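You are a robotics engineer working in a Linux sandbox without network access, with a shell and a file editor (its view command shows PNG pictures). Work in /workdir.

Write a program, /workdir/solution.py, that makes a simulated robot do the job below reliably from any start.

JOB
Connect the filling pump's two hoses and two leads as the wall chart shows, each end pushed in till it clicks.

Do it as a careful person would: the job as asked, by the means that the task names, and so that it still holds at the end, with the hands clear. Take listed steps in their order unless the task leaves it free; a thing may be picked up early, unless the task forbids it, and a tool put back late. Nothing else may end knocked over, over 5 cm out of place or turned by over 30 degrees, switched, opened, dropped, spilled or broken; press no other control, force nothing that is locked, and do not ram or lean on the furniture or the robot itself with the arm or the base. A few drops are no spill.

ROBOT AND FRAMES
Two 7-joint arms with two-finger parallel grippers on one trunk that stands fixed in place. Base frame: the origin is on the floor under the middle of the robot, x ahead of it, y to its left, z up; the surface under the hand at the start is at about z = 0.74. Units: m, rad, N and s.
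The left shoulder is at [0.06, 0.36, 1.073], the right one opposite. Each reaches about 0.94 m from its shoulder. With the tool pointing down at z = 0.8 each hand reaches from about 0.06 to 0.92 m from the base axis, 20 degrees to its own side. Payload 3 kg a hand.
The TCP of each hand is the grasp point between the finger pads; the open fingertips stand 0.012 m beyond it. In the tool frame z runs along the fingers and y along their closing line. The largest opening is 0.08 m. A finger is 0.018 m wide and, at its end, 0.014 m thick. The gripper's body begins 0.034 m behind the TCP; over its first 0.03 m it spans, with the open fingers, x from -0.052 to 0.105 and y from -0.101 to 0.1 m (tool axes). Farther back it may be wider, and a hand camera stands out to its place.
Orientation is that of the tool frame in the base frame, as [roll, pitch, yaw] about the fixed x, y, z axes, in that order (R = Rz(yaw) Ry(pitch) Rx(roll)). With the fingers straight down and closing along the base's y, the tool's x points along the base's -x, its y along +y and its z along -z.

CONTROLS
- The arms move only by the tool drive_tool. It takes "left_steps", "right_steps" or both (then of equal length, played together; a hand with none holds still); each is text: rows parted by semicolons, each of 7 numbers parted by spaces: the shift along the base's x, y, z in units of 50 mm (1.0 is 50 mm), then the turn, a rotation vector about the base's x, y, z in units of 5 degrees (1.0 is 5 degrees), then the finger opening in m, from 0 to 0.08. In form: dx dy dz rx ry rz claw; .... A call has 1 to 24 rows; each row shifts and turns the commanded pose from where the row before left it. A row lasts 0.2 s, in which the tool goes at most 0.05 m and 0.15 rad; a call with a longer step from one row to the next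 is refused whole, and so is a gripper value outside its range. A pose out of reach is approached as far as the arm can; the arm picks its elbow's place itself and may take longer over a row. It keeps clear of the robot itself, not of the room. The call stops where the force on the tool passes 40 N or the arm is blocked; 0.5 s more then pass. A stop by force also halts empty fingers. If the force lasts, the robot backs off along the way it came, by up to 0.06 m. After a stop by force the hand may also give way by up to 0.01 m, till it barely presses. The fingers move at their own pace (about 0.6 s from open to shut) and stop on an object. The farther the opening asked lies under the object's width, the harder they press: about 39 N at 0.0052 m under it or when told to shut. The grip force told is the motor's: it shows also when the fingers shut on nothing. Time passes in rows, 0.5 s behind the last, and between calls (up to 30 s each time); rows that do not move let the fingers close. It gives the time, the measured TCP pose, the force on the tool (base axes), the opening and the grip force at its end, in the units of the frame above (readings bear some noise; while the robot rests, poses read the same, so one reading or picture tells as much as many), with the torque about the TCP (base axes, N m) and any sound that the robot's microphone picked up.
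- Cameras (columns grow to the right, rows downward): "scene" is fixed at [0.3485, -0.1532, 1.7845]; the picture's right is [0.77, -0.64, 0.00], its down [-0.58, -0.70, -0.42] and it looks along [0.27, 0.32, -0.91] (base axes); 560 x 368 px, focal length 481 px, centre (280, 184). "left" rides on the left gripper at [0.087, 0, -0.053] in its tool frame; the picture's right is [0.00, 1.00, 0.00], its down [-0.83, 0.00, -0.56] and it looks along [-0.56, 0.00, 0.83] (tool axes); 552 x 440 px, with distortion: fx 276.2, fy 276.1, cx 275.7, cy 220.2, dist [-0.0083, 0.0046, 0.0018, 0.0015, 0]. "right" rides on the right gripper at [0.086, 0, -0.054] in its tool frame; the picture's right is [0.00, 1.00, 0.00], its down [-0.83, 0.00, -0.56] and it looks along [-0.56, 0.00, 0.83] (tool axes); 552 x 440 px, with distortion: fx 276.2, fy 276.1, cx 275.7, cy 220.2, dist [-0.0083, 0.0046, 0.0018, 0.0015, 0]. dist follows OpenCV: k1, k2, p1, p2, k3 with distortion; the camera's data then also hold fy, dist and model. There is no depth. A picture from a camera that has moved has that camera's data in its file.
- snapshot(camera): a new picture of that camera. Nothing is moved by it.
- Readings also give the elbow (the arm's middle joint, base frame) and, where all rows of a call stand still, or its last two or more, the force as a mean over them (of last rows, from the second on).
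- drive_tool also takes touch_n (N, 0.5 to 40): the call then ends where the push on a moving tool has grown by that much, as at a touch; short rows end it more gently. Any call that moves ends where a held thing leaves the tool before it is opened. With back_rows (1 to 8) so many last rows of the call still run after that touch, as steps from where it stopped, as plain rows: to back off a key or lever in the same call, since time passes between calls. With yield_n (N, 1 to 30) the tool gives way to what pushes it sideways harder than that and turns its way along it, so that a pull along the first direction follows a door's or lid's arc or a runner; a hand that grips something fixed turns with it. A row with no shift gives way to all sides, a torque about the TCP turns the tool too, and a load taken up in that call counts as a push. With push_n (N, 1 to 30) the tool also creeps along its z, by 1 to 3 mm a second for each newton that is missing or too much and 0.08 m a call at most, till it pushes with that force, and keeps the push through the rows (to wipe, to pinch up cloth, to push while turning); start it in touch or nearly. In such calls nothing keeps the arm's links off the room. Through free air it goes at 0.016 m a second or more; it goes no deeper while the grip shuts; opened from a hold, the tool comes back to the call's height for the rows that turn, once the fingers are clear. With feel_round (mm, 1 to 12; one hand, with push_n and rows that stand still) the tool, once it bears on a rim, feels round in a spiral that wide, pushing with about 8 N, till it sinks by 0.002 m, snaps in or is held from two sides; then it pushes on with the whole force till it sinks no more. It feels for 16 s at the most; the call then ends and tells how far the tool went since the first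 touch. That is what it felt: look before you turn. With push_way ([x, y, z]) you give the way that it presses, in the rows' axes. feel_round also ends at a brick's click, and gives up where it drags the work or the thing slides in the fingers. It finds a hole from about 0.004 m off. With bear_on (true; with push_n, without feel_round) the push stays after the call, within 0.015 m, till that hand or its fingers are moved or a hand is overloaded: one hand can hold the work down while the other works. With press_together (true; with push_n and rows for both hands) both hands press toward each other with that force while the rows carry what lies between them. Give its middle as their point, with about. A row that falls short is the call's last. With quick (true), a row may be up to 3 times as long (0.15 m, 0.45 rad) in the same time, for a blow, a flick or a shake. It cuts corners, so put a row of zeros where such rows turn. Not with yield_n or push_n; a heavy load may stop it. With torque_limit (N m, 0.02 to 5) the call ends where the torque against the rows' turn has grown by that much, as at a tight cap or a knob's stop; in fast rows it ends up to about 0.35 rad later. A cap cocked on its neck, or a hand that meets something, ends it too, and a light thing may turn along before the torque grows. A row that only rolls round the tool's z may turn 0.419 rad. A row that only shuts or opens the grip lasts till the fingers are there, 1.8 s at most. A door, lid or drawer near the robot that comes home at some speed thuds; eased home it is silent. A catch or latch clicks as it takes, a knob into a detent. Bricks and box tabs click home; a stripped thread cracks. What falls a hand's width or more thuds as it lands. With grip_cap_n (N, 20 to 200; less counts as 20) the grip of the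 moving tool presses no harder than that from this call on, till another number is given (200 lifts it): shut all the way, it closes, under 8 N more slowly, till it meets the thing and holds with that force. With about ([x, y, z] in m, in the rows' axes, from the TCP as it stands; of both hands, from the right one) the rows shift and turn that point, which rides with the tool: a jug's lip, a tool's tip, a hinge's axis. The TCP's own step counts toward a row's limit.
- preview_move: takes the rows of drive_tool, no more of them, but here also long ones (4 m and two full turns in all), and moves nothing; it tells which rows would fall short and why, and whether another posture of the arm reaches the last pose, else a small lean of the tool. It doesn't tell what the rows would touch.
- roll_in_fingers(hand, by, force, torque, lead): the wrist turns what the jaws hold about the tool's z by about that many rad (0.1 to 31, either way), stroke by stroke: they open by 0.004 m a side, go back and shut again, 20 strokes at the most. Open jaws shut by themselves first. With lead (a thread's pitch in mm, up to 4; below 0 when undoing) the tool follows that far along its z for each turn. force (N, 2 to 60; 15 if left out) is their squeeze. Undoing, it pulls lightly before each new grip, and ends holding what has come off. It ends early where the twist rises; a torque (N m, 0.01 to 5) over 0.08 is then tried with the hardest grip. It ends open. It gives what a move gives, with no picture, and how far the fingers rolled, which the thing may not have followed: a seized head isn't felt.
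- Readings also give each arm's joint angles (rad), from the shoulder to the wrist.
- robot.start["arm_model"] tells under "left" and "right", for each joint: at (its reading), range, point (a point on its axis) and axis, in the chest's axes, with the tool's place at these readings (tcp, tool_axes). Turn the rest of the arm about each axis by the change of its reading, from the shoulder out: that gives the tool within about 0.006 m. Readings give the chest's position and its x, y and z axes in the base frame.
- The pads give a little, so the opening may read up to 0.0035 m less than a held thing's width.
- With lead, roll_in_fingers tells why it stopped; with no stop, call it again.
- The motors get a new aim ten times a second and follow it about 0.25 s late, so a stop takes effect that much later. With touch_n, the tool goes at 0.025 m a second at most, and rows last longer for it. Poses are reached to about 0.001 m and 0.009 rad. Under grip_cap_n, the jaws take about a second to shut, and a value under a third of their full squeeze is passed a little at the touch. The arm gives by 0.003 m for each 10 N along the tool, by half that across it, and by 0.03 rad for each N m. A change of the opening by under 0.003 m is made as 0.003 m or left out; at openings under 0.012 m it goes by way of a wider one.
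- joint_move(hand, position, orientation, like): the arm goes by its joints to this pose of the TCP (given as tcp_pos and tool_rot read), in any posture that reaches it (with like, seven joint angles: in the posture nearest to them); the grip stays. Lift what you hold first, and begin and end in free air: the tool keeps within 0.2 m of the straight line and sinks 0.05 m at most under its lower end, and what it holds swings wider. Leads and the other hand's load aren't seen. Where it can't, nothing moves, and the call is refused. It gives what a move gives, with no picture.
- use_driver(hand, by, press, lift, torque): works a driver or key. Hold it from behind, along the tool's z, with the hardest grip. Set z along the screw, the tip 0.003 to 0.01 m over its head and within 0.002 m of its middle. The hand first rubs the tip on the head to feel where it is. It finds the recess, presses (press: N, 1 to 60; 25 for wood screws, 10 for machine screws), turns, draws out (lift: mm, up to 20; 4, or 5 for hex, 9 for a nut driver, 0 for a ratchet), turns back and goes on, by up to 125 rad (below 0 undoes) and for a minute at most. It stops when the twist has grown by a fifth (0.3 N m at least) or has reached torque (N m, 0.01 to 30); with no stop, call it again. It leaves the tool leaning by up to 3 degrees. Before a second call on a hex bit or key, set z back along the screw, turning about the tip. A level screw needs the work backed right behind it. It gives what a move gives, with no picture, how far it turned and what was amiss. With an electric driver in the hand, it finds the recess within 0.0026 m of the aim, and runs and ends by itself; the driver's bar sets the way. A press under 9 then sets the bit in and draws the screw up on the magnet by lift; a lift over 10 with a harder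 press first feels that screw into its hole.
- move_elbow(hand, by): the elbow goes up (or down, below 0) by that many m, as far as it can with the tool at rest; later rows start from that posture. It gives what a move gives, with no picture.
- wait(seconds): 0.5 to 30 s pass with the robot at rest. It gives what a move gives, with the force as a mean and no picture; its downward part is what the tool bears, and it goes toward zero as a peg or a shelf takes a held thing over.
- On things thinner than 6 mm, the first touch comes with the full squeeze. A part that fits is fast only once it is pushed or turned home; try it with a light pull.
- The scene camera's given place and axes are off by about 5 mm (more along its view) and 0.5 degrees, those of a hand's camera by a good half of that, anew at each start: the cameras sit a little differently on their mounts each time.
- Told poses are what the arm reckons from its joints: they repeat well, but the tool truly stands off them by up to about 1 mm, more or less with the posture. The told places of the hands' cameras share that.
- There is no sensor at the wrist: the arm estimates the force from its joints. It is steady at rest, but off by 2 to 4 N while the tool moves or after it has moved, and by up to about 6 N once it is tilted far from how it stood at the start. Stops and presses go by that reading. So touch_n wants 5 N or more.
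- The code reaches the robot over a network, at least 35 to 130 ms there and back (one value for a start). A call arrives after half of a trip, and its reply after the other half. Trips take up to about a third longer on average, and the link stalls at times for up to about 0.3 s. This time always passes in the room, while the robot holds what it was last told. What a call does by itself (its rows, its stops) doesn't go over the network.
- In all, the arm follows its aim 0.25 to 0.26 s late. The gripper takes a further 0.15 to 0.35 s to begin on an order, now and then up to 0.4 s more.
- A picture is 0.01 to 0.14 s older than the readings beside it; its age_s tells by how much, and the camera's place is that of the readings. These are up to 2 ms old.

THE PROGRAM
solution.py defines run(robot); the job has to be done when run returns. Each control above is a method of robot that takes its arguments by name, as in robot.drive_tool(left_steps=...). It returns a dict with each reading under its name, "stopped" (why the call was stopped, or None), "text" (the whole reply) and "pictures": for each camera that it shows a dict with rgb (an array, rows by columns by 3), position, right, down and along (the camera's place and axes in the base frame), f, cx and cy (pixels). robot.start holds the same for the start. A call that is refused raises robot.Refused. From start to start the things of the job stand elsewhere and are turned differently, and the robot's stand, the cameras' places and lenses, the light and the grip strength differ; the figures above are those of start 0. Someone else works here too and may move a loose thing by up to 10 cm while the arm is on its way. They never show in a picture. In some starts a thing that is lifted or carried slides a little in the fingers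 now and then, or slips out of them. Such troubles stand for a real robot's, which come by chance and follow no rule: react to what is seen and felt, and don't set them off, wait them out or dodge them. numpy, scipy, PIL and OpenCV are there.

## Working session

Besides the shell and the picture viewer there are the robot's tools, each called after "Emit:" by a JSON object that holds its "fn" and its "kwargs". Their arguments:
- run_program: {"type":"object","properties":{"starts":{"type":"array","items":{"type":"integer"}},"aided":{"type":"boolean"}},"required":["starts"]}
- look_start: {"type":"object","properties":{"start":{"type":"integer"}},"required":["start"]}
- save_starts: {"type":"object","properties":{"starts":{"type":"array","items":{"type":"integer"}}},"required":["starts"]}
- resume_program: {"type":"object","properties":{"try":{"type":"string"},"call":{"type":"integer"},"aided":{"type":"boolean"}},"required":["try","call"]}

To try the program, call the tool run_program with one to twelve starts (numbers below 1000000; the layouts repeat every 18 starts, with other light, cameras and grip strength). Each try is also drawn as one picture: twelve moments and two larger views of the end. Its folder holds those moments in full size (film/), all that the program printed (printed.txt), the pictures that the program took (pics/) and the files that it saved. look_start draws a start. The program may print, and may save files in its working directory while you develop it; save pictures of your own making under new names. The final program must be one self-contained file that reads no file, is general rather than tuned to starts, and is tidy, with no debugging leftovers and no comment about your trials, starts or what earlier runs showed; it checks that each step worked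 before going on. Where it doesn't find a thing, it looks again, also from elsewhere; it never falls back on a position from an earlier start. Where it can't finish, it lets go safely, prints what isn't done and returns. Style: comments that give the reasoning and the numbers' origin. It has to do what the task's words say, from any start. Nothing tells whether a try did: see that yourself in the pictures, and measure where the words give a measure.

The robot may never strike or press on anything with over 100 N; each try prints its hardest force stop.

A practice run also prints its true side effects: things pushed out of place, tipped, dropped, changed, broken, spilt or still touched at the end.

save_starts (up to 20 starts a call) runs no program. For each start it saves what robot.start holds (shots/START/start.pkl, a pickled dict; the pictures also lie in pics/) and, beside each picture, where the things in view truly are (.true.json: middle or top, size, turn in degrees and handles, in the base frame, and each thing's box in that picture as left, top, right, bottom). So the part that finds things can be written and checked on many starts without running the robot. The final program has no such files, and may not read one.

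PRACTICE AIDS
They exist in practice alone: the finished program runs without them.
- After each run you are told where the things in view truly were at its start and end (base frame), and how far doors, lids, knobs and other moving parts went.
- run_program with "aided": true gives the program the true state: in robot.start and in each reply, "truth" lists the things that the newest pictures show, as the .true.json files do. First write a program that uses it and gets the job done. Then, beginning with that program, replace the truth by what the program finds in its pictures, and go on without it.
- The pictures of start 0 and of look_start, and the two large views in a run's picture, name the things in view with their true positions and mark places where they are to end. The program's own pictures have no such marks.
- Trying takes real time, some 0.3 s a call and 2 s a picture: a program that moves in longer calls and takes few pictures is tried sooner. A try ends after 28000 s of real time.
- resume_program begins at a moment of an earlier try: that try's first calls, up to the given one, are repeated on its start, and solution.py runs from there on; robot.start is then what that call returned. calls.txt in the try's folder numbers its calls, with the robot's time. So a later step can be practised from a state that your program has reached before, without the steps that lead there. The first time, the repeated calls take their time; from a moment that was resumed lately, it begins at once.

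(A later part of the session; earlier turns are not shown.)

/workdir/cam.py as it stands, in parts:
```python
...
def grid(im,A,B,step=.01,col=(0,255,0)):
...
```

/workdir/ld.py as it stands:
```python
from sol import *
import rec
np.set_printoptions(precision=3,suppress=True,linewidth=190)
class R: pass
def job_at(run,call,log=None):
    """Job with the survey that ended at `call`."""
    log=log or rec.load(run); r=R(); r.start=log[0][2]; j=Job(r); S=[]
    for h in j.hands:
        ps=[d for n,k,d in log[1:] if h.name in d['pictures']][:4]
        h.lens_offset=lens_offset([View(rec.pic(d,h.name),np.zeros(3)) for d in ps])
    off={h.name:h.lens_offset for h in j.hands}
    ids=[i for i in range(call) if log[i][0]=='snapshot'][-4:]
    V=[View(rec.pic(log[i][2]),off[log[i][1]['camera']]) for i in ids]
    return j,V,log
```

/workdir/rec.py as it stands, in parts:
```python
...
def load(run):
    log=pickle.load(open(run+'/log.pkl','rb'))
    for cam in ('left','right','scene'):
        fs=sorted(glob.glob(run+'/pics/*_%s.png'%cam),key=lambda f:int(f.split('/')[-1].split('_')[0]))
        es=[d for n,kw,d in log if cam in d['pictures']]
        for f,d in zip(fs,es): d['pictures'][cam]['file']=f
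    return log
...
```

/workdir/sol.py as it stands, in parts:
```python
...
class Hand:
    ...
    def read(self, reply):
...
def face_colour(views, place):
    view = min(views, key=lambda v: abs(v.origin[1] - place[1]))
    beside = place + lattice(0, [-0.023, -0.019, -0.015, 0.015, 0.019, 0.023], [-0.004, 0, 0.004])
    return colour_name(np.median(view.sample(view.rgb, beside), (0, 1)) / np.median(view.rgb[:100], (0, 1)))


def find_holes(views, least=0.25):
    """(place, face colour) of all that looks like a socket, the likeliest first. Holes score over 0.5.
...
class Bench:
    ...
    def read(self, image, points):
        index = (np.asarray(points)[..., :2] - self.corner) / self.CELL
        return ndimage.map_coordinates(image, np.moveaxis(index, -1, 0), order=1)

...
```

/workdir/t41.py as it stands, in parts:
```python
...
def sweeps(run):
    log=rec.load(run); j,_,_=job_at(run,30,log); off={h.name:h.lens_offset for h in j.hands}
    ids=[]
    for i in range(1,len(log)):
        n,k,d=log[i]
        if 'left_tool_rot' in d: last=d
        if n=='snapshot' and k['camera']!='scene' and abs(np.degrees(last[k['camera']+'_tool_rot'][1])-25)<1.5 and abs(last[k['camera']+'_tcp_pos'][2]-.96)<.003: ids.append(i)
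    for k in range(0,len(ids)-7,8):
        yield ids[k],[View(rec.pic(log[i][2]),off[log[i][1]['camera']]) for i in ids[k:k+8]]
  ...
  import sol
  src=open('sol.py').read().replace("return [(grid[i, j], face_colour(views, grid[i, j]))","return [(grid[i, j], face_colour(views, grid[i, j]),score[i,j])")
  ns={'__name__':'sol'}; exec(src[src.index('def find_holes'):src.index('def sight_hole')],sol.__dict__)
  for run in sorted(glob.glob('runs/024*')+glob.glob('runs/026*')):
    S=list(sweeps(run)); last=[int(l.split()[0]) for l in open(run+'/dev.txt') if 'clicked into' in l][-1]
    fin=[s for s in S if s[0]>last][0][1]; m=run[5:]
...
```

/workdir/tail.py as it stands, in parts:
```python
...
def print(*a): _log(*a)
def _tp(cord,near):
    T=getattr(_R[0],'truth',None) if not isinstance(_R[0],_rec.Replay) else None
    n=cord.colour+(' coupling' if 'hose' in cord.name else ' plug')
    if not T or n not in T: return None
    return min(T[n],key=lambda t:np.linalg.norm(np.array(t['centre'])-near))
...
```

```bash
cd /workdir && cat > t42.py <<'E'
from t41 import *
import sol
src=open('sol.py').read().replace("return [(grid[i, j], face_colour(views, grid[i, j]))","return [(grid[i, j], face_colour(views, grid[i, j]),score[i,j])")
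exec(src[src.index('def find_holes'):src.index('def sight_hole')],sol.__dict__)
for run in sorted(glob.glob('runs/024*')+glob.glob('runs/026*')):
    S=list(sweeps(run)); cl=[int(l.split()[0]) for l in open(run+'/dev.txt') if 'clicked into' in l]
    fin=[s for s in S if s[0]>cl[-1]][0]; op=[s for s in S if s[0]<cl[0]][-1][1]
    log=rec.load(run); T=[]
    for i in range(fin[0],fin[0]+12):
        for t in log[i][2].get('truth',[]):
            if ('plug' in t['name'] or 'coupling' in t['name']) and not any(np.linalg.norm(np.array(t['centre'])-o)<.004 for o in T): T.append(np.array(t['centre']))
    T=sorted([t+[.008,0,0] for t in T],key=lambda t:-t[1]); H=sol.find_holes(fin[1],.05)
    a=sorted(sol.find_holes(op,.1)[:8],key=lambda h:-h[0][1])
    print(run[5:],'open',[int(h[2]*100) for h in a],'seated',[int(100*max([h[2] for h in H if np.abs(h[0]-t).max()<.012],default=0)) for t in T], sum('heard' in d.get('text','') for n,k,d in log if n=='snapshot'))
E
python3 t42.py
```

```text
024_start55 open [79, 70, 78, 78, 78, 59, 64, 78] seated [8, 0, 14, 6, 7, 7, 6, 7] 0
024_start56 open [78, 70, 77, 78, 78, 65, 76, 78] seated [9, 14, 11, 9, 8, 8, 10, 9] 0
024_start58 open [79, 69, 78, 78, 77, 57, 66, 78] seated [11, 11, 13, 10, 8, 8, 7, 6] 0
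024_start60 open [79, 70, 78, 78, 77, 51, 53, 77] seated [8, 12, 11, 5, 5, 5, 6, 5] 0
024_start62 open [79, 62, 76, 77, 77, 61, 74, 78] seated [6, 10, 11, 5, 6, 9, 7, 0] 0
024_start63 open [78, 64, 77, 78, 78, 69, 78, 79] seated [0, 13, 12, 5, 6, 5, 6, 5] 0
026_start72 open [78, 68, 78, 78, 78, 65, 77, 78] seated [5, 9, 10, 6, 6, 6, 7, 8] 0
026_start73 open [79, 65, 76, 77, 77, 62, 63, 78] seated [9, 6, 9, 7, 8, 6, 5, 7] 0
026_start75 open [76, 65, 61, 69, 65, 42, 52, 76] seated [7, 12, 13, 0, 0, 0, 5, 0] 0
026_start77 open [79, 62, 74, 75, 73, 54, 68, 79] seated [6, 8, 8, 7, 7, 7, 7, 5] 0
026_start79 open [77, 55, 62, 73, 74, 42, 59, 78] seated [0, 10, 11, 0, 0, 0, 5, 5] 0
026_start82 open [79, 73, 78, 79, 78, 67, 73, 78] seated [10, 16, 20, 9, 8, 8, 9, 11] 0
```

```bash
cd /workdir && wc -l sol.py && sed -n 1,420p sol.py
```

```text
1498 sol.py
"""Connect the filling pump's two hoses and two leads as the wall chart shows.

The devices slide at 4 to 7 N while a plug needs 15 to 20 N, so each device is first slid square
against the rail behind it. Then, end by end, the bench is surveyed with the hand cameras, a plug
is taken from behind, sighted on its socket and pushed in till it clicks. A plug that lies too near
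the devices, or on another cord, is first moved to a free spot. Last, devices that stood far from
the rail are drawn forward again by their plugs, which also proves those plugs fast.

Units: m, rad, N; all places are in the base frame, with the devices' faces looking along -x.
"""
from dataclasses import dataclass, field, replace
from itertools import islice, product

import cv2
import numpy as np
from scipy import ndimage, sparse
from scipy.optimize import least_squares
from scipy.sparse.csgraph import dijkstra
from scipy.spatial.transform import Rotation

X, Y, Z = np.eye(3)
CIRCLE = np.array([[0, np.cos(a), np.sin(a)] for a in np.arange(12) * np.pi / 6])      # round the x axis

# ---------------------------------------------------------------- the things of the job

BENCH_Z = 0.740
BENCH_DEPTH = 0.32              # from its front edge to the faces of devices that stand at the rail
BENCH_HALF_WIDTH = 0.41
SOCKET_Z = BENCH_Z + 0.050      # all eight sockets are at this height
PORT_PITCH = 0.058              # between the pump's sockets
BODY = 0.030                    # length of every plug's eight-sided body
TURN_ROOM = 0.125               # from the faces: the hand (0.117 to the camera's end) can swing round here


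@dataclass(eq=False)
class Device:
    name: str
    face_colour: str
    tall: bool                  # the pump and the can reach above the palm's edge, the others don't
    ports: tuple                # from the robot's left to its right
    sockets: list = field(default_factory=list)
    stood_at: np.ndarray = None     # the middle of its face before the robot slid it

    @property
    def middle(self):
        return np.mean([socket.place for socket in self.sockets], 0)


@dataclass(eq=False)
class Socket:
    name: str
    device: Device
    place: np.ndarray = None
    cord: "Cord" = None
    taken: bool = False


@dataclass(eq=False)
class Cord:
    name: str
    colour: str
    ends: tuple                 # the sockets that it joins, the pump's last
    side: int                   # 1 if it serves a device to the pump's left, -1 if to its right
    radius: float               # of the plug's body, across its flats
    pin: float
    length: float               # between the two bodies
    level: float                # its colour's strength in `likeness`, as measured on a plug
    sockets: list = field(default_factory=list)
    lifts: int = 0
    snags: int = 0
    misses: int = 0
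    spots: list = field(default_factory=list)       # where its plugs have been laid so far

    @property
    def is_hose(self):
        return "hose" in self.name

    @property
    def open_sockets(self):
        return [socket for socket in self.sockets if not socket.taken]

    @property
    def anchor(self):
        """The socket that it already hangs from, if any."""
        return next((socket for socket in self.sockets if socket.taken), None)


def wall_chart():
    """The devices from left to right, and the cords with the sockets that the chart gives them."""
    devices = [Device("can", "grey", True, ("OUTLET",)),
               Device("12 V unit", "black", False, ("DC",)),
               Device("pump", "grey", True, ("POWER", "IN", "OUT", "SWITCH")),
               Device("start box", "yellow", False, ("SIGNAL",)),
               Device("nozzle", "teal", False, ("INLET",))]
    cords = [Cord("black lead", "black", ("12 V unit DC", "pump POWER"), 1, 0.0060, 0.010, 0.34, 1.0),
             Cord("yellow lead", "yellow", ("start box SIGNAL", "pump SWITCH"), -1, 0.0060, 0.014, 0.34, 0.8),
             Cord("blue hose", "blue", ("can OUTLET", "pump IN"), 1, 0.0079, 0.016, 0.52, 1.0),
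             Cord("red hose", "red", ("nozzle INLET", "pump OUT"), -1, 0.0079, 0.016, 0.52, 0.9)]
    for device in devices:
        device.sockets = [Socket(f"{device.name} {port}", device) for port in device.ports]
    by_name = {socket.name: socket for device in devices for socket in device.sockets}
    for cord in cords:
        cord.sockets = [by_name[name] for name in cord.ends]
        for socket in cord.sockets:
            socket.cord = cord
    return devices, cords


class GiveUp(Exception):
    """The job can't be taken further."""


# ---------------------------------------------------------------- geometry of the hand

# A plug is held with the fingers leaning 30 degrees toward its pin. Leaning less, the box on the
# gripper's front would meet the device before the plug is home; leaning more, the camera, which
# trails over the cord, would meet the bench before the fingertips do.
TILT = np.radians(30)
GRIP_BACK = 0.027               # of the TCP behind the body's front; that box reaches 0.0225 ahead

# The parts of a hand as boxes (lowest corner, highest corner) in the tool frame.
HAND_PARTS = np.array([[[-0.009, -0.050, -0.034], [0.009, 0.050, 0.000]],      # fingers
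                       [[-0.018, -0.101, -0.105], [0.018, 0.101, -0.034]],     # palm
                       [[-0.052, -0.017, -0.078], [-0.018, 0.017, -0.045]],    # box on its front
                       [[0.018, -0.013, -0.080], [0.106, 0.013, -0.049]],      # camera
                       [[-0.050, -0.050, -0.210], [0.050, 0.050, -0.105]]])    # wrist
HAND_CORNERS = np.array([corner for part in HAND_PARTS for corner in product(*part.T)])


def heading(yaw):
    return np.stack([np.cos(yaw), np.sin(yaw), np.zeros_like(yaw)], -1)


def wrap(angle):
    return (angle + np.pi) % (2 * np.pi) - np.pi


def attitude(yaw, tilt):
    """The tool's axes with the fingers leaning by `tilt` toward `yaw` and the camera behind them."""
    return Rotation.from_euler("ZY", [yaw, -tilt]).as_matrix() @ np.diag([-1.0, 1.0, -1.0])


def turn_between(first, second):
    return Rotation.from_matrix(second @ first.T).as_rotvec()


def tip_depth(tilt):
    """How far the lowest edge of a fingertip (0.012 beyond the TCP, 0.018 wide) is below the TCP."""
    return 0.012 * np.cos(tilt) + 0.009 * np.sin(tilt)


def distance_to_hand(points, position, rotation):
    local = ((points - position) @ rotation)[:, None]
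    outside = np.maximum(np.maximum(HAND_PARTS[:, 0] - local, local - HAND_PARTS[:, 1]), 0)
    return np.linalg.norm(outside, axis=-1).min(initial=np.inf)


class Arm:
    """One arm's joint model. It foretells whether a run of poses keeps clear of the joints' ends."""

    def __init__(self, start, name):
        model = start["arm_model"][name]
        chest, axes = np.array(start["chest position"]), np.array(start["chest axes"])
        self.rest = np.array(model["at"])
        self.low, self.high = np.array(model["range"]).T
        self.points = chest + np.array(model["point"]) @ axes
        self.axes = np.array(model["axis"]) @ axes
        self.axes /= np.linalg.norm(self.axes, axis=1, keepdims=True)
        self.tcp = chest + np.array(model["tcp"]) @ axes
        self.tool = (np.array(model["tool_axes"]) @ axes).T

    def forward(self, joints):
        """The TCP's position and rotation, and the Jacobian."""
        turns = Rotation.from_rotvec(self.axes * (joints - self.rest)[:, None]).as_matrix()
        rotation, shift, points, axes = np.eye(3), np.zeros(3), [], []
        for point, axis, turn in zip(self.points, self.axes, turns):
            points.append(rotation @ point + shift)
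            axes.append(rotation @ axis)
            rotation = rotation @ turn
            shift = points[-1] - rotation @ point
        position = rotation @ self.tcp + shift
        jacobian = np.hstack([np.cross(axes, position - np.array(points)), axes]).T
        return position, rotation @ self.tool, jacobian

    def solve(self, pose, joints, rounds=15):
        """Joints for the pose by least joint motion, which is how the arm itself follows rows; or None."""
        for _ in range(rounds):
            position, rotation, jacobian = self.forward(joints)
            error = np.append(pose[0] - position, turn_between(rotation, pose[1]))
            if np.linalg.norm(error) < 5e-4:
                return joints
            step = jacobian.T @ np.linalg.solve(jacobian @ jacobian.T + 1e-4 * np.eye(6), error)
            joints = joints + step * min(1, 0.3 / np.abs(step).max())
        return None

    def room(self, joints):
        """The least angle left to any joint's end."""
        return np.minimum(joints - self.low, self.high - joints).min()

    def follow(self, joints, poses):
        """(least room, last joints) on straight ways through the poses; (-1, None) if they are out of reach."""
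        least, here = self.room(joints), self.forward(joints)[:2]
        for there in poses:
            shift, turn = there[0] - here[0], turn_between(here[1], there[1])
            count = int(max(np.linalg.norm(shift) / 0.04, np.linalg.norm(turn) / 0.12)) + 1
            for part in np.arange(1, count + 1) / count:
                moved = self.solve((here[0] + part * shift, Rotation.from_rotvec(part * turn).as_matrix() @ here[1]), joints)
                if moved is None or self.room(moved) < 0:
                    return -1, None
                # Where a short step swings a joint far, the real arm may well go round the other way.
                least = min(least, self.room(moved), 0.55 - np.abs(moved - joints).max())
                joints = moved
            here = there
        return least, joints

    def postures(self, pose):
        """The joints for one pose, with the elbow swung round in steps to either side."""
        seeds = (np.array([0.3, 0.5, 0, 2.1, 0, 0.9, roll]) for roll in (0, -1.5, 1.5))
        first = next((joints for joints in (self.solve(pose, seed, 50) for seed in seeds) if joints is not None), None)
        found = [] if first is None else [first]
        for way in (1, -1) if found else ():
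            joints, swing = first, way * np.linalg.svd(self.forward(first)[2])[2][-1]
            for _ in range(10):
                joints = self.solve(pose, joints + 0.4 * swing)
                if joints is None:
                    break
                found.append(joints)
                free = np.linalg.svd(self.forward(joints)[2])[2][-1]       # the motion that leaves the tool at rest
                swing = free * np.sign(free @ swing)
        middle = (self.low + self.high) / 2
        return [middle + wrap(joints - middle) for joints in found]

    def posture(self, poses):
        """(room, joints) of the posture at the first pose from which the others are best reached."""
        # The arm is most cramped where the hand is lowest, so the elbow's place is chosen there.
        lowest = int(np.argmin([pose[0][2] for pose in poses]))
        best = 0, None
        for joints in sorted(self.postures(poses[lowest]), key=lambda joints: abs(joints[2])):
            if self.room(joints) > best[0]:
                room = self.follow(joints, poses[lowest + 1:])[0]
                before, first = self.follow(joints, poses[:lowest][::-1]) if room > best[0] else (-1, None)
                best = max(best, (min(room, before), first), key=lambda choice: choice[0])
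            if best[0] > 0.25:
                break
        return best


# ---------------------------------------------------------------- moving

class Hand:
    """One hand: its latest readings, its moves and its camera."""

    def __init__(self, robot, name):
        self.robot, self.name = robot, name
        self.side = 1 if name == "left" else -1
        self.arm = Arm(robot.start, name)
        self.opening = 0.08
        self.lens_offset = np.zeros(3)
        self.pops = 0           # how often a plug was heard to come out during its moves
        self.read(robot.start)

    def read(self, reply):
        self.position = np.array(reply[self.name + "_tcp_pos"])
        self.rotation = Rotation.from_euler("xyz", reply[self.name + "_tool_rot"]).as_matrix()
        self.joints = np.array(reply[self.name + "_joint angles"])
        self.gap = reply[self.name + "_finger_gap"]
        self.stopped = bool(reply.get("stopped"))
        heard = " ".join(line for line in reply.get("text", "").splitlines() if line.startswith("heard"))
        self.clicked = "snap" in heard or "click" in heard
        self.pops += "pop" in heard

    def shift(self, shift, turn=np.zeros(3), step=0.045, **options):
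        """Go straight by `shift`, `step` a row."""
        drive({self: (shift, turn)}, step, **options)

    def move(self, position, rotation=None, **options):
        turn = np.zeros(3) if rotation is None else turn_between(self.rotation, rotation)
        self.shift(position - self.position, turn, **options)

    def is_at(self, position, tolerance=0.005):
        return np.linalg.norm(self.position - position) < tolerance

    def settle(self, position, rotation):
        """Poses are reached to about 1 mm; a second and third go takes most of that away."""
        for _ in range(3):
            self.move(position, rotation, step=0.01)
            if np.abs(self.position - position)[1:].max() < 0.0004:
                break

    def jump(self, pose, joints):
        """Go to a pose in free air: by the joints, to arrive in the given posture, or failing that straight."""
        if joints is not None:
            try:
                turn = Rotation.from_matrix(pose[1]).as_euler("xyz")
                return self.read(self.robot.joint_move(hand=self.name, position=pose[0].tolist(),
                                                       orientation=turn.tolist(), like=joints.tolist()))
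            except self.robot.Refused:
                pass
        self.move(*pose)

    def enter(self, poses):
        """Go to the first pose, high over the bench, in a posture that suits the others."""
        room = self.arm.follow(self.joints, poses)[0]
        better, joints = self.arm.posture(poses) if room < 0.2 else (room, None)
        self.jump(poses[0], joints if better > room else None)

    def make_sure(self, pose):
        """A cramped arm falls short of a pose even in free air; in another posture it gets there."""
        if not self.is_at(pose[0], 0.01) and self.position[2] > HIGH - 0.06:
            self.jump(pose, self.arm.posture([pose])[1])

    def rock(self, pivot, force):
        """Keep pushing along x and swing about the pivot, till a click is heard. Returns whether one was.

        A plug only passes its catch within about 2 degrees of the socket's line. Lowering the wrist
        levels one whose rear is high; one whose rear is low meets the hole's wall, turns in the
        fingers and comes level on the way back. Raising the wrist, the hand would meet the device."""
        for turn in np.radians([-3 * Y, -3 * Y, -4 * Y, 4 * Y, 3 * Y, 3 * Y, 3 * Z, -3 * Z, -3 * Z, 3 * Z]):
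            self.shift(np.zeros(3), turn, turn_step=0.009, about=(pivot - self.position).tolist(),
                       push_n=force, push_way=X.tolist())
            if self.clicked or self.stopped:
                break
        return self.clicked

    def set_fingers(self, opening):
        self.opening = opening
        self.shift(np.zeros(3), rest=3)

    def look(self):
        return View(self.robot.snapshot(camera=self.name)["pictures"][self.name], self.lens_offset)


def row_text(shift, turn, opening):
    return " ".join(f"{value:.5f}" for value in (*shift / 0.05, *np.degrees(turn) / 5, opening))


def drive(ways, step=0.045, turn_step=0.13, rest=0, smooth=False, **options):
    """Take each hand straight by its (shift, turn), all together."""
    count = int(max(max(np.linalg.norm(shift) / step, np.linalg.norm(turn) / turn_step) for shift, turn in ways.values())) + 1
    shares = np.ones(count)
    if smooth:      # a hanging cord swings in about 1.3 s; it stays still if the speed rises and falls more slowly
        count = max(int(1.6 * count) + 1, 20 if next(iter(ways)).position[2] > HIGH else 0)
        shares = np.sin((np.arange(count) + 0.5) * np.pi / count)
    shares = np.append(shares / shares.sum(), np.zeros(rest))
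    for first in range(0, len(shares), 24):
        rows = {hand.name + "_steps": ";".join(row_text(share * shift, share * turn, hand.opening)
                                               for share in shares[first:first + 24])
                for hand, (shift, turn) in ways.items()}
        reply = next(iter(ways)).robot.drive_tool(**rows, **options)
        for hand in ways:
            hand.read(reply)
        if reply["stopped"] or any(hand.clicked for hand in ways):
            break


# ---------------------------------------------------------------- seeing

class View:
    """A hand camera's picture, with the camera's place corrected by `offset` (in its own axes)."""

    def __init__(self, picture, offset):
        self.rgb = picture["rgb"].astype(np.float32)
        self.axes = np.array([picture["right"], picture["down"], picture["along"]], float)
        self.origin = np.array(picture["position"], float) + offset @ self.axes
        self.focal = np.array([picture["f"], picture.get("fy", picture["f"])])
        self.centre = np.array([picture["cx"], picture["cy"]])
        self.dist = np.array(picture.get("dist", np.zeros(5)), float)
        # In the logarithm, a contrast is the same in bright and in dim light.
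        self.log_grey = np.log(cv2.GaussianBlur(self.rgb.mean(2), (0, 0), 0.7) + 4)

    def project(self, points):
        """Pixel (column, row) of each point; points behind the camera fall outside the picture."""
        local = (np.asarray(points) - self.origin) @ self.axes.T
        x, y = np.moveaxis(local[..., :2] / np.maximum(local[..., 2:], 1e-3), -1, 0).clip(-2, 2)
        k1, k2, p1, p2, k3 = self.dist
        r = x * x + y * y
        s = 1 + r * (k1 + r * (k2 + r * k3))
        bent = [x * s + 2 * p1 * x * y + p2 * (r + 2 * x * x), y * s + p1 * (r + 2 * y * y) + 2 * p2 * x * y]
        return np.stack(bent, -1) * self.focal + self.centre

    def sample(self, image, points):
        """The image's values at a two-dimensional array of points in the room."""
        uv = self.project(points).astype(np.float32)
        return cv2.remap(image, uv[..., 0], uv[..., 1], cv2.INTER_LINEAR, borderMode=cv2.BORDER_REPLICATE)

    def pixel_size(self, point):
        return (point - self.origin) @ self.axes[2] / self.focal[0]

    def shows(self, points):
        """Whether the points are in the part of the picture that the hand's own fingers leave free."""
        u, v = np.moveaxis(self.project(points), -1, 0)
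        return (u > 3) & (u < self.rgb.shape[1] - 4) & (v > 3) & (v < PAD_ROW - 16)


def lattice(xs, ys, zs):
    """A two-dimensional array of points; one of the three coordinates is a single number."""
    return np.squeeze(np.stack(np.meshgrid(xs, ys, zs, indexing="ij"), -1))


# A camera that sits exactly as told shows the outer tip corners of the wide-open pads in this row
# and this far apart (px), at this depth (m).
PAD_ROW, PAD_SPAN, PAD_DEPTH = 301.5, 281.0, 0.098


def pad_corner(grey, outward):
    """Pixel of the outer corner at the tip of one black finger pad."""
    steps = np.arange(5.0, 23.0)
    # Points on the tip edge and on the slanting outer edge, each with the way out of the pad.
    edges = [(np.outer(steps, [-outward, 0]), np.array([0, -1.0])),
             (np.outer(steps + 5, [0.53 * outward, 1]), np.array([outward, 0.0]))]

    def brightness(corner, edge, out):
        uv = corner[..., None, :] + edge[0] + np.asarray(out)[..., None, None] * edge[1]
        return ndimage.map_coordinates(grey, [uv[..., 1], uv[..., 0]], order=1).mean(-1)

    span = np.arange(-24.0, 25.0)
    corners = np.stack(np.meshgrid(grey.shape[1] / 2 + outward * PAD_SPAN / 2 + span, PAD_ROW + span), -1)
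    rise = np.prod([np.log(brightness(corners, e, 2) / brightness(corners, e, -2)).clip(0) for e in edges], 0)
    corner = corners[np.unravel_index(rise.argmax(), rise.shape)]
    across = np.arange(-4, 4.1, 0.25)
```

```bash
cd /workdir && sed -n 420,800p sol.py
```

```text
    across = np.arange(-4, 4.1, 0.25)
    for edge in edges * 2:
        profile = brightness(corner, edge, across)
        half = (profile[:4].mean() + profile[-4:].mean()) / 2
        corner = corner + edge[1] * np.interp(half, np.maximum.accumulate(profile), across)
    return corner


def lens_offset(views):
    """How far a camera sits off its told place (some 3 mm), from where it sees its own finger pads."""
    # In the lightest of several pictures only the pads stay dark, whatever lay behind them.
    grey = np.max([cv2.GaussianBlur(v.rgb.mean(2), (0, 0), 0.6) / np.median(v.rgb) for v in views], 0) + 0.02
    one, other = pad_corner(grey, -1), pad_corner(grey, 1)
    view = views[0]
    seen = np.append(((one + other) / 2 - view.centre) / view.focal, 1) * PAD_SPAN / (other[0] - one[0])
    told = np.array([0, (PAD_ROW - view.centre[1]) / view.focal[1], 1])
    return PAD_DEPTH * (told - seen)


# A circle on a socket's nut: outside the widest hole (9 mm), inside the nut's flats (16 mm).
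NUT_RING = 0.0062 * CIRCLE


def hole_score(view, points):
    """How much darker each point is than nearly all of the nut that would ring a socket there."""
    ring = np.sort([view.sample(view.log_grey, points + r) for r in NUT_RING], 0)
    return ring[1] - view.sample(view.log_grey, points)


def colour_name(rgb):
    """Of a device's face, from its colour relative to the bench's."""
    r, g, b = np.moveaxis(rgb, -1, 0)
    return np.select([b < 0.55 * g, (r < 0.6 * g) & (b < 1.4 * g), rgb.max(-1) < 0.45], ["yellow", "teal", "black"], "grey")


def face_colour(views, place):
    view = min(views, key=lambda v: abs(v.origin[1] - place[1]))
    beside = place + lattice(0, [-0.023, -0.019, -0.015, 0.015, 0.019, 0.023], [-0.004, 0, 0.004])
    return colour_name(np.median(view.sample(view.rgb, beside), (0, 1)) / np.median(view.rgb[:100], (0, 1)))


def find_holes(views, least=0.25):
    """(place, face colour) of all that looks like a socket, the likeliest first. Holes score over 0.5.

    Letters and screws can pass for one in a single picture, but they are at other heights, so
    pictures taken from different places don't agree on where they cut the sockets' plane."""
    xs, ys = np.arange(0.52, 0.92, 0.0015), np.arange(-0.45, 0.75, 0.0015)
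    grid = lattice(xs, ys, SOCKET_Z)
    total, seen = np.zeros((2,) + grid.shape[:2])
    for view in views:
        near = np.abs(ys - view.origin[1]) < 0.2
        score = hole_score(view, grid[:, near])
        score = 0.3 * score + 0.7 * ndimage.maximum_filter(score, (5, 3))     # views may disagree by 2 mm
        shown = view.shows(grid[:, near])
        total[:, near] += shown * score.clip(0, 0.8)
        seen[:, near] += shown
    score = ndimage.gaussian_filter(total / np.maximum(seen, 2), 0.8)
    peaks = np.argwhere((score == ndimage.maximum_filter(score, 15)) & (score > least))
    return [(grid[i, j], face_colour(views, grid[i, j])) for i, j in sorted(peaks, key=lambda p: -score[tuple(p)])]


def sight_hole(view, expected):
    """The middle of the hole within 6 mm of `expected`, from close by; None if there is none."""
    span = np.arange(-0.012, 0.012, 0.00025)
    grid = expected + lattice(0, span, span)
    off = np.linalg.norm(grid - expected, axis=-1)
    score = np.where(off < 0.006, ndimage.gaussian_filter(hole_score(view, grid), 3), 0)
    if score.max() < 0.3:
        return None
    middle = grid[np.unravel_index(score.argmax(), score.shape)]
    grey = np.exp(view.sample(view.log_grey, grid))
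    for _ in range(3):
        off = np.linalg.norm(grid - middle, axis=-1)
        dark, light = np.median(grey[off < 0.001]), np.percentile(grey[(off > 0.0055) & (off < 0.007)], 25)
        weight = np.clip((light - grey) / (light - dark) * 2.5 - 1, 0, 1) * (off < 0.0058)
        patches = ndimage.label(weight > 0)[0]      # the black finger pads may show close beside it
        weight *= patches == patches.flat[off.argmin()]
        middle = np.tensordot(weight, grid, 2) / weight.sum()
    return middle


def likeness(rgb, cord, light):
    """0 to 1: how like the cord a white-balanced picture (of about 1 mm a pixel) is, with 0.5 at its edge.

    `light` is the bench's brightness at the spot, so that shadows count for nothing."""
    r, g, b = np.moveaxis(rgb, -1, 0)
    excess = {"red": r - np.maximum(g, b), "blue": b - r, "yellow": np.minimum(r, g) - b,
              "black": light - rgb.max(-1)}[cord.colour]
    like = np.clip((excess / light / cord.level - 0.25) / 0.4, 0, 1).astype(np.float32)
    if cord.colour == "black":      # one flat of its plug, 5 mm wide, may mirror the lamp and show light grey
        between = cv2.morphologyEx(np.uint8(like > 0.85), cv2.MORPH_CLOSE, cv2.getStructuringElement(cv2.MORPH_ELLIPSE, (9, 9)))
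        like = np.maximum(like, between * (np.ptp(rgb, axis=-1) < 0.25))
    return like


@dataclass(eq=False)
class Plug:
    """A plug that lies flat on the bench."""
    cord: Cord
    centre: np.ndarray          # of its body
    yaw: float                  # the way its pin points
    fit: float = 1.0            # the share of its outline that the worst picture bears out
    unseen: float = 0.0         # if it is only inferred: from its middle to where its cord is last seen

    @property
    def is_real(self):
        """True plugs fit by 0.6 to 0.9, with a glint on them by 0.5; a plain stretch of hose by 0.4, of lead by 0.3."""
        return self.fit > (0.5 if self.cord.is_hose else 0.45)

    def outside(self, view, pixels):
        """How far (m) the pixels lie outside the outline of the body and the strain relief behind it."""
        axes = Rotation.from_euler("Z", self.yaw).as_matrix()
        body = 1.04 * self.cord.radius      # midway between the flats and the corners
        front = BODY / 2 + 0.0005           # in a picture the colour bleeds a little beyond the edge
        distances = []
        for part in (((front, body), (-BODY / 2, body)), ((-BODY / 2, 0.0043), (-BODY / 2 - 0.007, 0.003))):
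            rims = np.vstack([along * X + radius * CIRCLE for along, radius in part])
            hull = view.project(self.centre + rims @ axes.T)
            hull = hull[cv2.convexHull(hull.astype(np.float32), returnPoints=False)[:, 0]]
            normals = (np.roll(hull, -1, 0) - hull)[:, ::-1] * [1, -1]
            normals /= np.linalg.norm(normals, axis=1, keepdims=True)
            distances.append((pixels @ normals.T - (hull * normals).sum(1)).max(1))
        return np.min(distances, 0) * view.pixel_size(self.centre)

    def evidence(self, view, cords):
        """The pixels round the plug, how like its colour they are, and how far they can be trusted."""
        span = np.arange(-0.032, 0.032, 0.0008)
        points = self.centre + lattice(span, span, 0) @ view.axes
        pixels = view.project(points).reshape(-1, 2)
        ground = self.centre + lattice(*[np.arange(-0.035, 0.036, 0.005)] * 2, -self.cord.radius)
        bench = np.percentile(view.sample(view.rgb, ground), 60, (0, 1))
        near = (self.outside(view, pixels) < 0.006) & view.shows(points).ravel()
        pixels, rgb = pixels[near], view.sample(view.rgb, points) / bench
        like = {cord: likeness(rgb, cord, 1).ravel()[near] for cord in cords}
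        # Where another cord shows, it may lie over the plug. Black can't be told from shade so simply.
        hidden = np.max([like[cord] for cord in cords if cord is not self.cord and cord.colour != "black"], 0)
        # Shade and the cord blur the plug's rear; its front edge is clean, so that counts most.
        front = view.project(self.centre + BODY / 2 * heading(self.yaw))
        weight = np.where(np.linalg.norm(pixels - front, axis=1) * view.pixel_size(self.centre) < 0.012, 1, 0.4)
        return pixels, like[self.cord], weight * (1 - hidden)

    def refined(self, views, cords):
        """The pose whose outline best matches the cord's colour in the views."""
        seen = [(view, *self.evidence(view, cords)) for view in views
                if view.shows(self.centre + lattice([-0.015, 0.015], [-0.015, 0.015], 0)).all()]
        if not seen:
            return Plug(self.cord, self.centre, self.yaw, fit=0)

        def posed(values):
            x, y, swing = values / 1000     # in mm, as the solver likes its unknowns near 1
            return Plug(self.cord, self.centre + [x, y, 0], self.yaw + 2 * swing / BODY)

        def outlines(values):
            for view, pixels, like, trust in seen:
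                blur = max(0.0016, 2 * view.pixel_size(self.centre))
                yield np.clip(0.5 - posed(values).outside(view, pixels) / blur, 0, 1), like, trust

        def misfit(values):
            return np.concatenate([(outline - like) * trust for outline, like, trust in outlines(values)])

        values = least_squares(misfit, np.zeros(3), xtol=0.01, ftol=1e-3, max_nfev=25).x
        plug = posed(values)
        plug.fit = min(np.minimum(outline, like) @ trust / (np.maximum(outline, like) @ trust + 1e-6)
                       for outline, like, trust in outlines(values))
        return plug


class Bench:
    """The cords as seen from above, each colour on its own map."""
    CELL = 0.001

    def __init__(self, views, cords, face_x, middle_y):
        self.views, self.face_x, self.middle_y = views, face_x, middle_y
        xs = np.arange(face_x - BENCH_DEPTH + 0.004, face_x + 0.03, self.CELL)
        ys = middle_y + np.arange(-BENCH_HALF_WIDTH - 0.04, BENCH_HALF_WIDTH + 0.04, self.CELL)
        self.corner = np.array([xs[0], ys[0]])
        grid = lattice(xs, ys, BENCH_Z + 0.005)
        nearest = np.full(grid.shape[:2], np.inf)
        rgb = np.ones(grid.shape, np.float32)
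        for view in views:
            shown = view.shows(grid)
            flat = view.sample(cv2.GaussianBlur(view.rgb, (0, 0), 0.6), grid)
            distance = np.where(shown, np.linalg.norm(grid - view.origin, axis=-1), np.inf)
            better = distance < nearest
            rgb[better] = flat[better] / np.median(flat[shown][::7], 0)
            nearest = np.minimum(nearest, distance)
        self.with_faces, self.rgb = rgb, rgb[xs < face_x - 0.002]
        # A closing wider than any plug leaves the bare bench with its shadows.
        light = cv2.morphologyEx(cv2.blur(self.rgb.min(2), (3, 3)), cv2.MORPH_CLOSE, np.ones((31, 31), np.uint8))
        light = np.maximum(cv2.blur(light, (7, 7)), 0.4)
        self.maps = {cord: likeness(self.rgb, cord, light) for cord in cords}
        self.plugs = {cord: sorted(self.find_plugs(cord), key=lambda plug: -cord.side * plug.centre[1]) for cord in cords}
        self.drop_shadows(next(cord for cord in cords if cord.colour == "black"))

    def drop_shadows(self, black):
        """The narrow shadows beside other cords are as dark as the black lead; there only its own route counts."""
        ends = [socket.place for socket in black.sockets if socket.taken] + [plug.centre for plug in self.plugs[black]]
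        if len(ends) == 2:
            route = np.ones(self.maps[black].shape, np.uint8)
            route[tuple(self.route(black, *ends).T)] = 0
            for plug in self.plugs[black]:
                cv2.circle(route, self.cell(plug.centre)[::-1], 14, 0, -1)
            off_route = cv2.distanceTransform(route, cv2.DIST_L2, 3) * self.CELL > 0.005
            self.maps[black][off_route & (self.clearance(black) < 0.025)] = 0

    def astray(self, device):
        """Where a coloured device's face meets the bench, if that is well in front of the others; else None."""
        # Every face is over 70 mm wide, and reaches to the map's back edge, which no heap of cord does.
        patches = ndimage.label(cv2.blur(np.float32(colour_name(self.with_faces) == device.face_colour), (70, 20)) > 0.5)[0]
        places = self.corner + self.CELL * np.argwhere(np.isin(patches, patches[-1]) & (patches > 0))
        places = places[np.abs(places[:, 1] - device.middle[1]) < 0.13]
        if places[:, 0].min(initial=np.inf) > self.face_x - 0.012:
            return None
        return places[places[:, 0] < places[:, 0].min() + 0.015].mean(0) - [0.005, 0]

    def cell(self, place):
        index = ((place[:2] - self.corner) / self.CELL).round().astype(int)
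        return tuple(np.clip(index, 0, np.array(self.rgb.shape[:2]) - 1).tolist())

    def read(self, image, points):
        index = (np.asarray(points)[..., :2] - self.corner) / self.CELL
        return ndimage.map_coordinates(image, np.moveaxis(index, -1, 0), order=1)

    def others(self, cord):
        return np.max([image for other, image in self.maps.items() if other is not cord], 0)

    def clearance(self, cord):
        """A map of the distance to the nearest other cord."""
        return cv2.distanceTransform((self.others(cord) < 0.5).astype(np.uint8), cv2.DIST_L2, 3) * self.CELL

    def find_plugs(self, cord):
        """The cord's loose plugs: bodies wider than the cord, with it behind and none of it ahead."""
        image = self.maps[cord]
        thickness = cv2.distanceTransform((image > 0.5).astype(np.uint8), cv2.DIST_L2, 3) * self.CELL
        fitting = (thickness > 0.62 * cord.radius) & (ndimage.maximum_filter(thickness, 31) < 2 * cord.radius)
        places = self.corner + 2 * self.CELL * np.argwhere(fitting[::2, ::2])
        places = places[np.abs(places[:, 1] - self.middle_y) < BENCH_HALF_WIDTH - 0.008]
        yaws = np.radians(np.arange(0, 360, 10))

        def zone(along, asides):
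            """The map's mean over a patch, for each place and each yaw."""
            a, b = (values.reshape(-1, 1, 1, 1) for values in np.meshgrid(np.linspace(*along, 6), asides))
            return self.read(image, places[:, None] + (a * heading(yaws) + b * heading(yaws + np.pi / 2))[..., :2]).mean(0)

        body, rim = (-0.013, 0.013), cord.radius - np.array([0.001, 0.002])
        scores = (np.minimum(zone(body, rim), zone(body, -rim))
                  - 0.8 * zone(body, np.outer([-1, 1], cord.radius + np.array([0.004, 0.007])))
                  - 0.6 * zone((0.018, 0.030), (-0.003, 0, 0.003)) + 0.3 * zone((-0.030, -0.018), (-0.001, 0.001)))
        plugs = []
        while len(plugs) < len(cord.open_sockets) and scores.max(initial=0) > 0.5:
            best, way = np.unravel_index(scores.argmax(), scores.shape)
            plug = Plug(cord, np.append(places[best], BENCH_Z + cord.radius), yaws[way]).refined(self.views, self.maps)
            if plug.is_real:
                plugs.append(plug)
            away = places - places[best]
            scores[(np.abs(away @ heading(yaws[way])[:2]) < 0.03) & (np.abs(away @ heading(yaws[way] + np.pi / 2)[:2]) < 0.01)] = 0
        return plugs

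    def trace(self, plug, step=0.008):
        """(distance from the body's middle, place, way toward the plug) along the cord behind a plug."""
        image = cv2.GaussianBlur(self.maps[plug.cord], (0, 0), 1.5)
        first = plug.unseen or BODY / 2
        place, yaw, trail = plug.centre - first * heading(plug.yaw), plug.yaw, []
        for distance in first + np.arange(step, 0.235, step):
            turns = np.radians(np.arange(-40, 41, 4))
            ahead = place - heading(yaw + turns)[:, None] * np.arange(0.004, 0.021, 0.004)[:, None]
            score = self.read(image, ahead).mean(1) - 0.1 * np.abs(turns)
            if score.max() < 0.15:
                break
            yaw += turns[score.argmax()]
            place = place - step * heading(yaw)
            if self.read(image, place[None])[0] > 0.35:
                trail.append((distance, place, yaw))
        return trail

    def covered(self, image, place, yaw, along, aside, sides=(-1, 1)):
        """Whether a map shows anything under strips to either side of the line through `place`."""
        a, b = np.meshgrid(np.linspace(*along, 12), np.outer(sides, np.linspace(*aside, 8)))
        return self.read(image, place + a[..., None] * heading(yaw) + b[..., None] * heading(yaw + np.pi / 2)).max() > 0.5

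    def lies_flat(self, plug):
        """Whether no other cord runs over the plug's body, or goes in at one side of it and out at the other."""
        others, along, beside = self.others(plug.cord), (-0.02, 0.02), plug.cord.radius + np.array([0, 0.004])
        return not (plug.unseen or self.covered(others, plug.centre, plug.yaw, along, (0, 0.004))
                    or all(self.covered(others, plug.centre, plug.yaw, along, beside, [side]) for side in (-1, 1)))

    def route(self, cord, start, end=None):
        """The map's cells along a cord, to `end` or else as far as it is seen.

        It is the cheapest way that keeps to the cord's colour, or else to other cords that hide it."""
        cost = np.where(self.maps[cord] > 0.5, 1, np.where(self.others(cord) > 0.5, 4, 30)) + 3 * (1 - self.maps[cord])
        cost[:, [0, -1]] = 1e5
        width = cost.shape[1]
        steps = {1: 1, width - 1: 2 ** 0.5, width: 1, width + 1: 2 ** 0.5}
        graph = sparse.diags([length * (cost.flat[step:] + cost.flat[:-step]) for step, length in steps.items()], list(steps))
        first = np.ravel_multi_index(self.cell(start), cost.shape)
        costs, before = dijkstra(graph, directed=False, indices=first, return_predecessors=True)
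        if end is None:
            pieces = ndimage.label(self.maps[cord][:, 1:-1] > 0.5)[0]
            long = np.pad((pieces > 0) & (np.bincount(pieces.ravel())[pieces] > 150), ((0, 0), (1, 1)))     # 4 cm of lead
            cells = [np.argmax(costs * long.ravel()) if long.any() else first]
        else:
            cells = [np.ravel_multi_index(self.cell(end), cost.shape)]
        while cells[-1] != first:
            cells.append(before[cells[-1]])
        return np.transpose(np.unravel_index(cells[::-1], cost.shape))

    def infer_plug(self, cord):
        """For a plug that is hidden or hangs over the edge: where it would be if its cord ran straight on; or None."""
        middle = np.array([self.face_x - BENCH_DEPTH / 2, self.middle_y])
        start = cord.anchor.place if cord.anchor else self.corner + self.CELL * self.route(cord, middle)[-1]
        places = self.corner + self.CELL * self.route(cord, start)[::-10]
        if len(places) < 8:
            return None
        missing = cord.length - np.linalg.norm(np.diff(places, axis=0), axis=1).sum()
        unseen = np.clip(missing if cord.anchor else missing / 2, 0, 0.25) + BODY
        yaw = np.arctan2(*(places[1] - places[3])[::-1])
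        return Plug(cord, np.append(places[1], BENCH_Z + cord.radius) + unseen * heading(yaw), yaw, 0, unseen)

    def crossings(self):
        """For each cord with two loose plugs, from the outer one on: (distance, other cord, whether that is on top)."""
        routes = {cord: self.route(cord, *(plug.centre for plug in plugs)) for cord, plugs in self.plugs.items() if len(plugs) == 2}
        found = {cord: [] for cord in routes}
        for cord, cells in routes.items():
            gaps, count = ndimage.label(self.maps[cord][tuple(cells.T)] < 0.5)
            for gap, other in product(range(1, count + 1), self.maps):
                hidden = np.flatnonzero((gaps == gap) & (self.maps[other][tuple(cells.T)] > 0.5))
                if len(hidden) >= 2:
                    found[cord].append((hidden.mean() * self.CELL, other, True))
                    if other in routes:
                        nearest = np.linalg.norm(routes[other] - cells[hidden].mean(0), axis=1).argmin()
                        found[other].append((nearest * self.CELL, cord, False))
        return {cord: sorted(crossings, key=lambda crossing: crossing[0]) for cord, crossings in found.items()}

    def crowding(self, cord, spots, yaws):
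        """By how much other cords come nearer than the fingers need to plugs that would lie at the spots."""
        clear = self.clearance(cord)
        gaps = [self.read(clear, spots + along * heading(yaws)) for along in np.linspace(-0.045, 0.03, 6)]
        return np.mean(np.maximum(0.042 - np.array(gaps), 0) ** 2, 0) ** 0.5

    def free_lanes(self, cord):
        """Places for the outer plug of a cord that is to be laid straight along the bench, the best first."""
        outward = cord.side * Y
        spots = lattice(self.face_x - np.arange(0.14, 0.261, 0.01), self.middle_y + cord.side * np.arange(0.2, 0.351, 0.015),
                        BENCH_Z + cord.radius).reshape(-1, 3)
        inner = spots - (cord.length + BODY) * outward
        # Putting the outer plug in will draw the inner one along.
        drawn = np.linalg.norm(spots - cord.sockets[0].place, axis=1) - (spots - cord.sockets[0].place) @ outward
        cost = 15 * sum(weight * self.crowding(cord, places, np.pi / 2 * way * cord.side) for weight, places, way
                        in ((1, spots, 1), (0.4, inner, -1), (0.8, inner + np.outer(drawn - 0.04, outward), -1)))
        cost += 0.3 * np.abs(self.face_x - 0.19 - spots[:, 0]) + 0.3 * drawn
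        return spots[cost.argsort()]

    def free_spots(self, cord, near):
        """(place, yaw) at which to lay a cord's next plug, the best first and none tried before."""
        spots = lattice(self.face_x - np.arange(TURN_ROOM, 0.25, 0.005),
                        self.middle_y + cord.side * np.arange(-0.06, 0.36, 0.005), BENCH_Z + cord.radius).reshape(-1, 3)
        cost = np.linalg.norm(spots - near, axis=1) + 0.3 * np.linalg.norm(spots - cord.open_sockets[0].place, axis=1)
        cost += 3 * np.maximum(self.face_x - 0.19 - spots[:, 0], 0)     # a cord's bow is not to reach the front edge
        if cord.anchor:     # the cord must still reach, with some to spare for its bends
            cost += 20 * np.maximum(np.linalg.norm(spots - cord.anchor.place, axis=1) - cord.length + 0.05, 0)
        for tried in cord.spots:
            cost += 0.2 * (np.linalg.norm(spots - tried, axis=1) < 0.03)
        # The pin is to point away from the rest of the cord, and a little toward the devices.
        yaws = np.radians([70, 40] if cord.anchor is not cord.sockets[0] else [-75, -45]) * cord.side
        costs = np.array([cost + 15 * self.crowding(cord, spots, yaw) + 0.01 * index for index, yaw in enumerate(yaws)])
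        while costs.min() < np.inf:
            way, best = np.unravel_index(costs.argmin(), costs.shape)
            yield spots[best], yaws[way]
            costs[way, np.linalg.norm(spots - spots[best], axis=1) < 0.02] = np.inf


# ---------------------------------------------------------------- the job

HIGH = 1.01                     # fingertips clear of the tallest thing, the nozzle's pipe (0.966)
CAREFUL = 0.02                  # a row's length among the things: an unforeseen touch then ends well under 100 N
PUSHES = (14, 18, 22)           # N, on a device; the first is twice what any slides at
CARRY = BENCH_Z + 0.075         # a carried plug clears the cords that hang from the sockets
SEATED = np.array([-GRIP_BACK, 0, 0.009])       # from a socket to the TCP that holds its seated plug
TIPS = (-0.010, 0.012)          # the stretch along a grip over which its fingertips are lower than a hose
```

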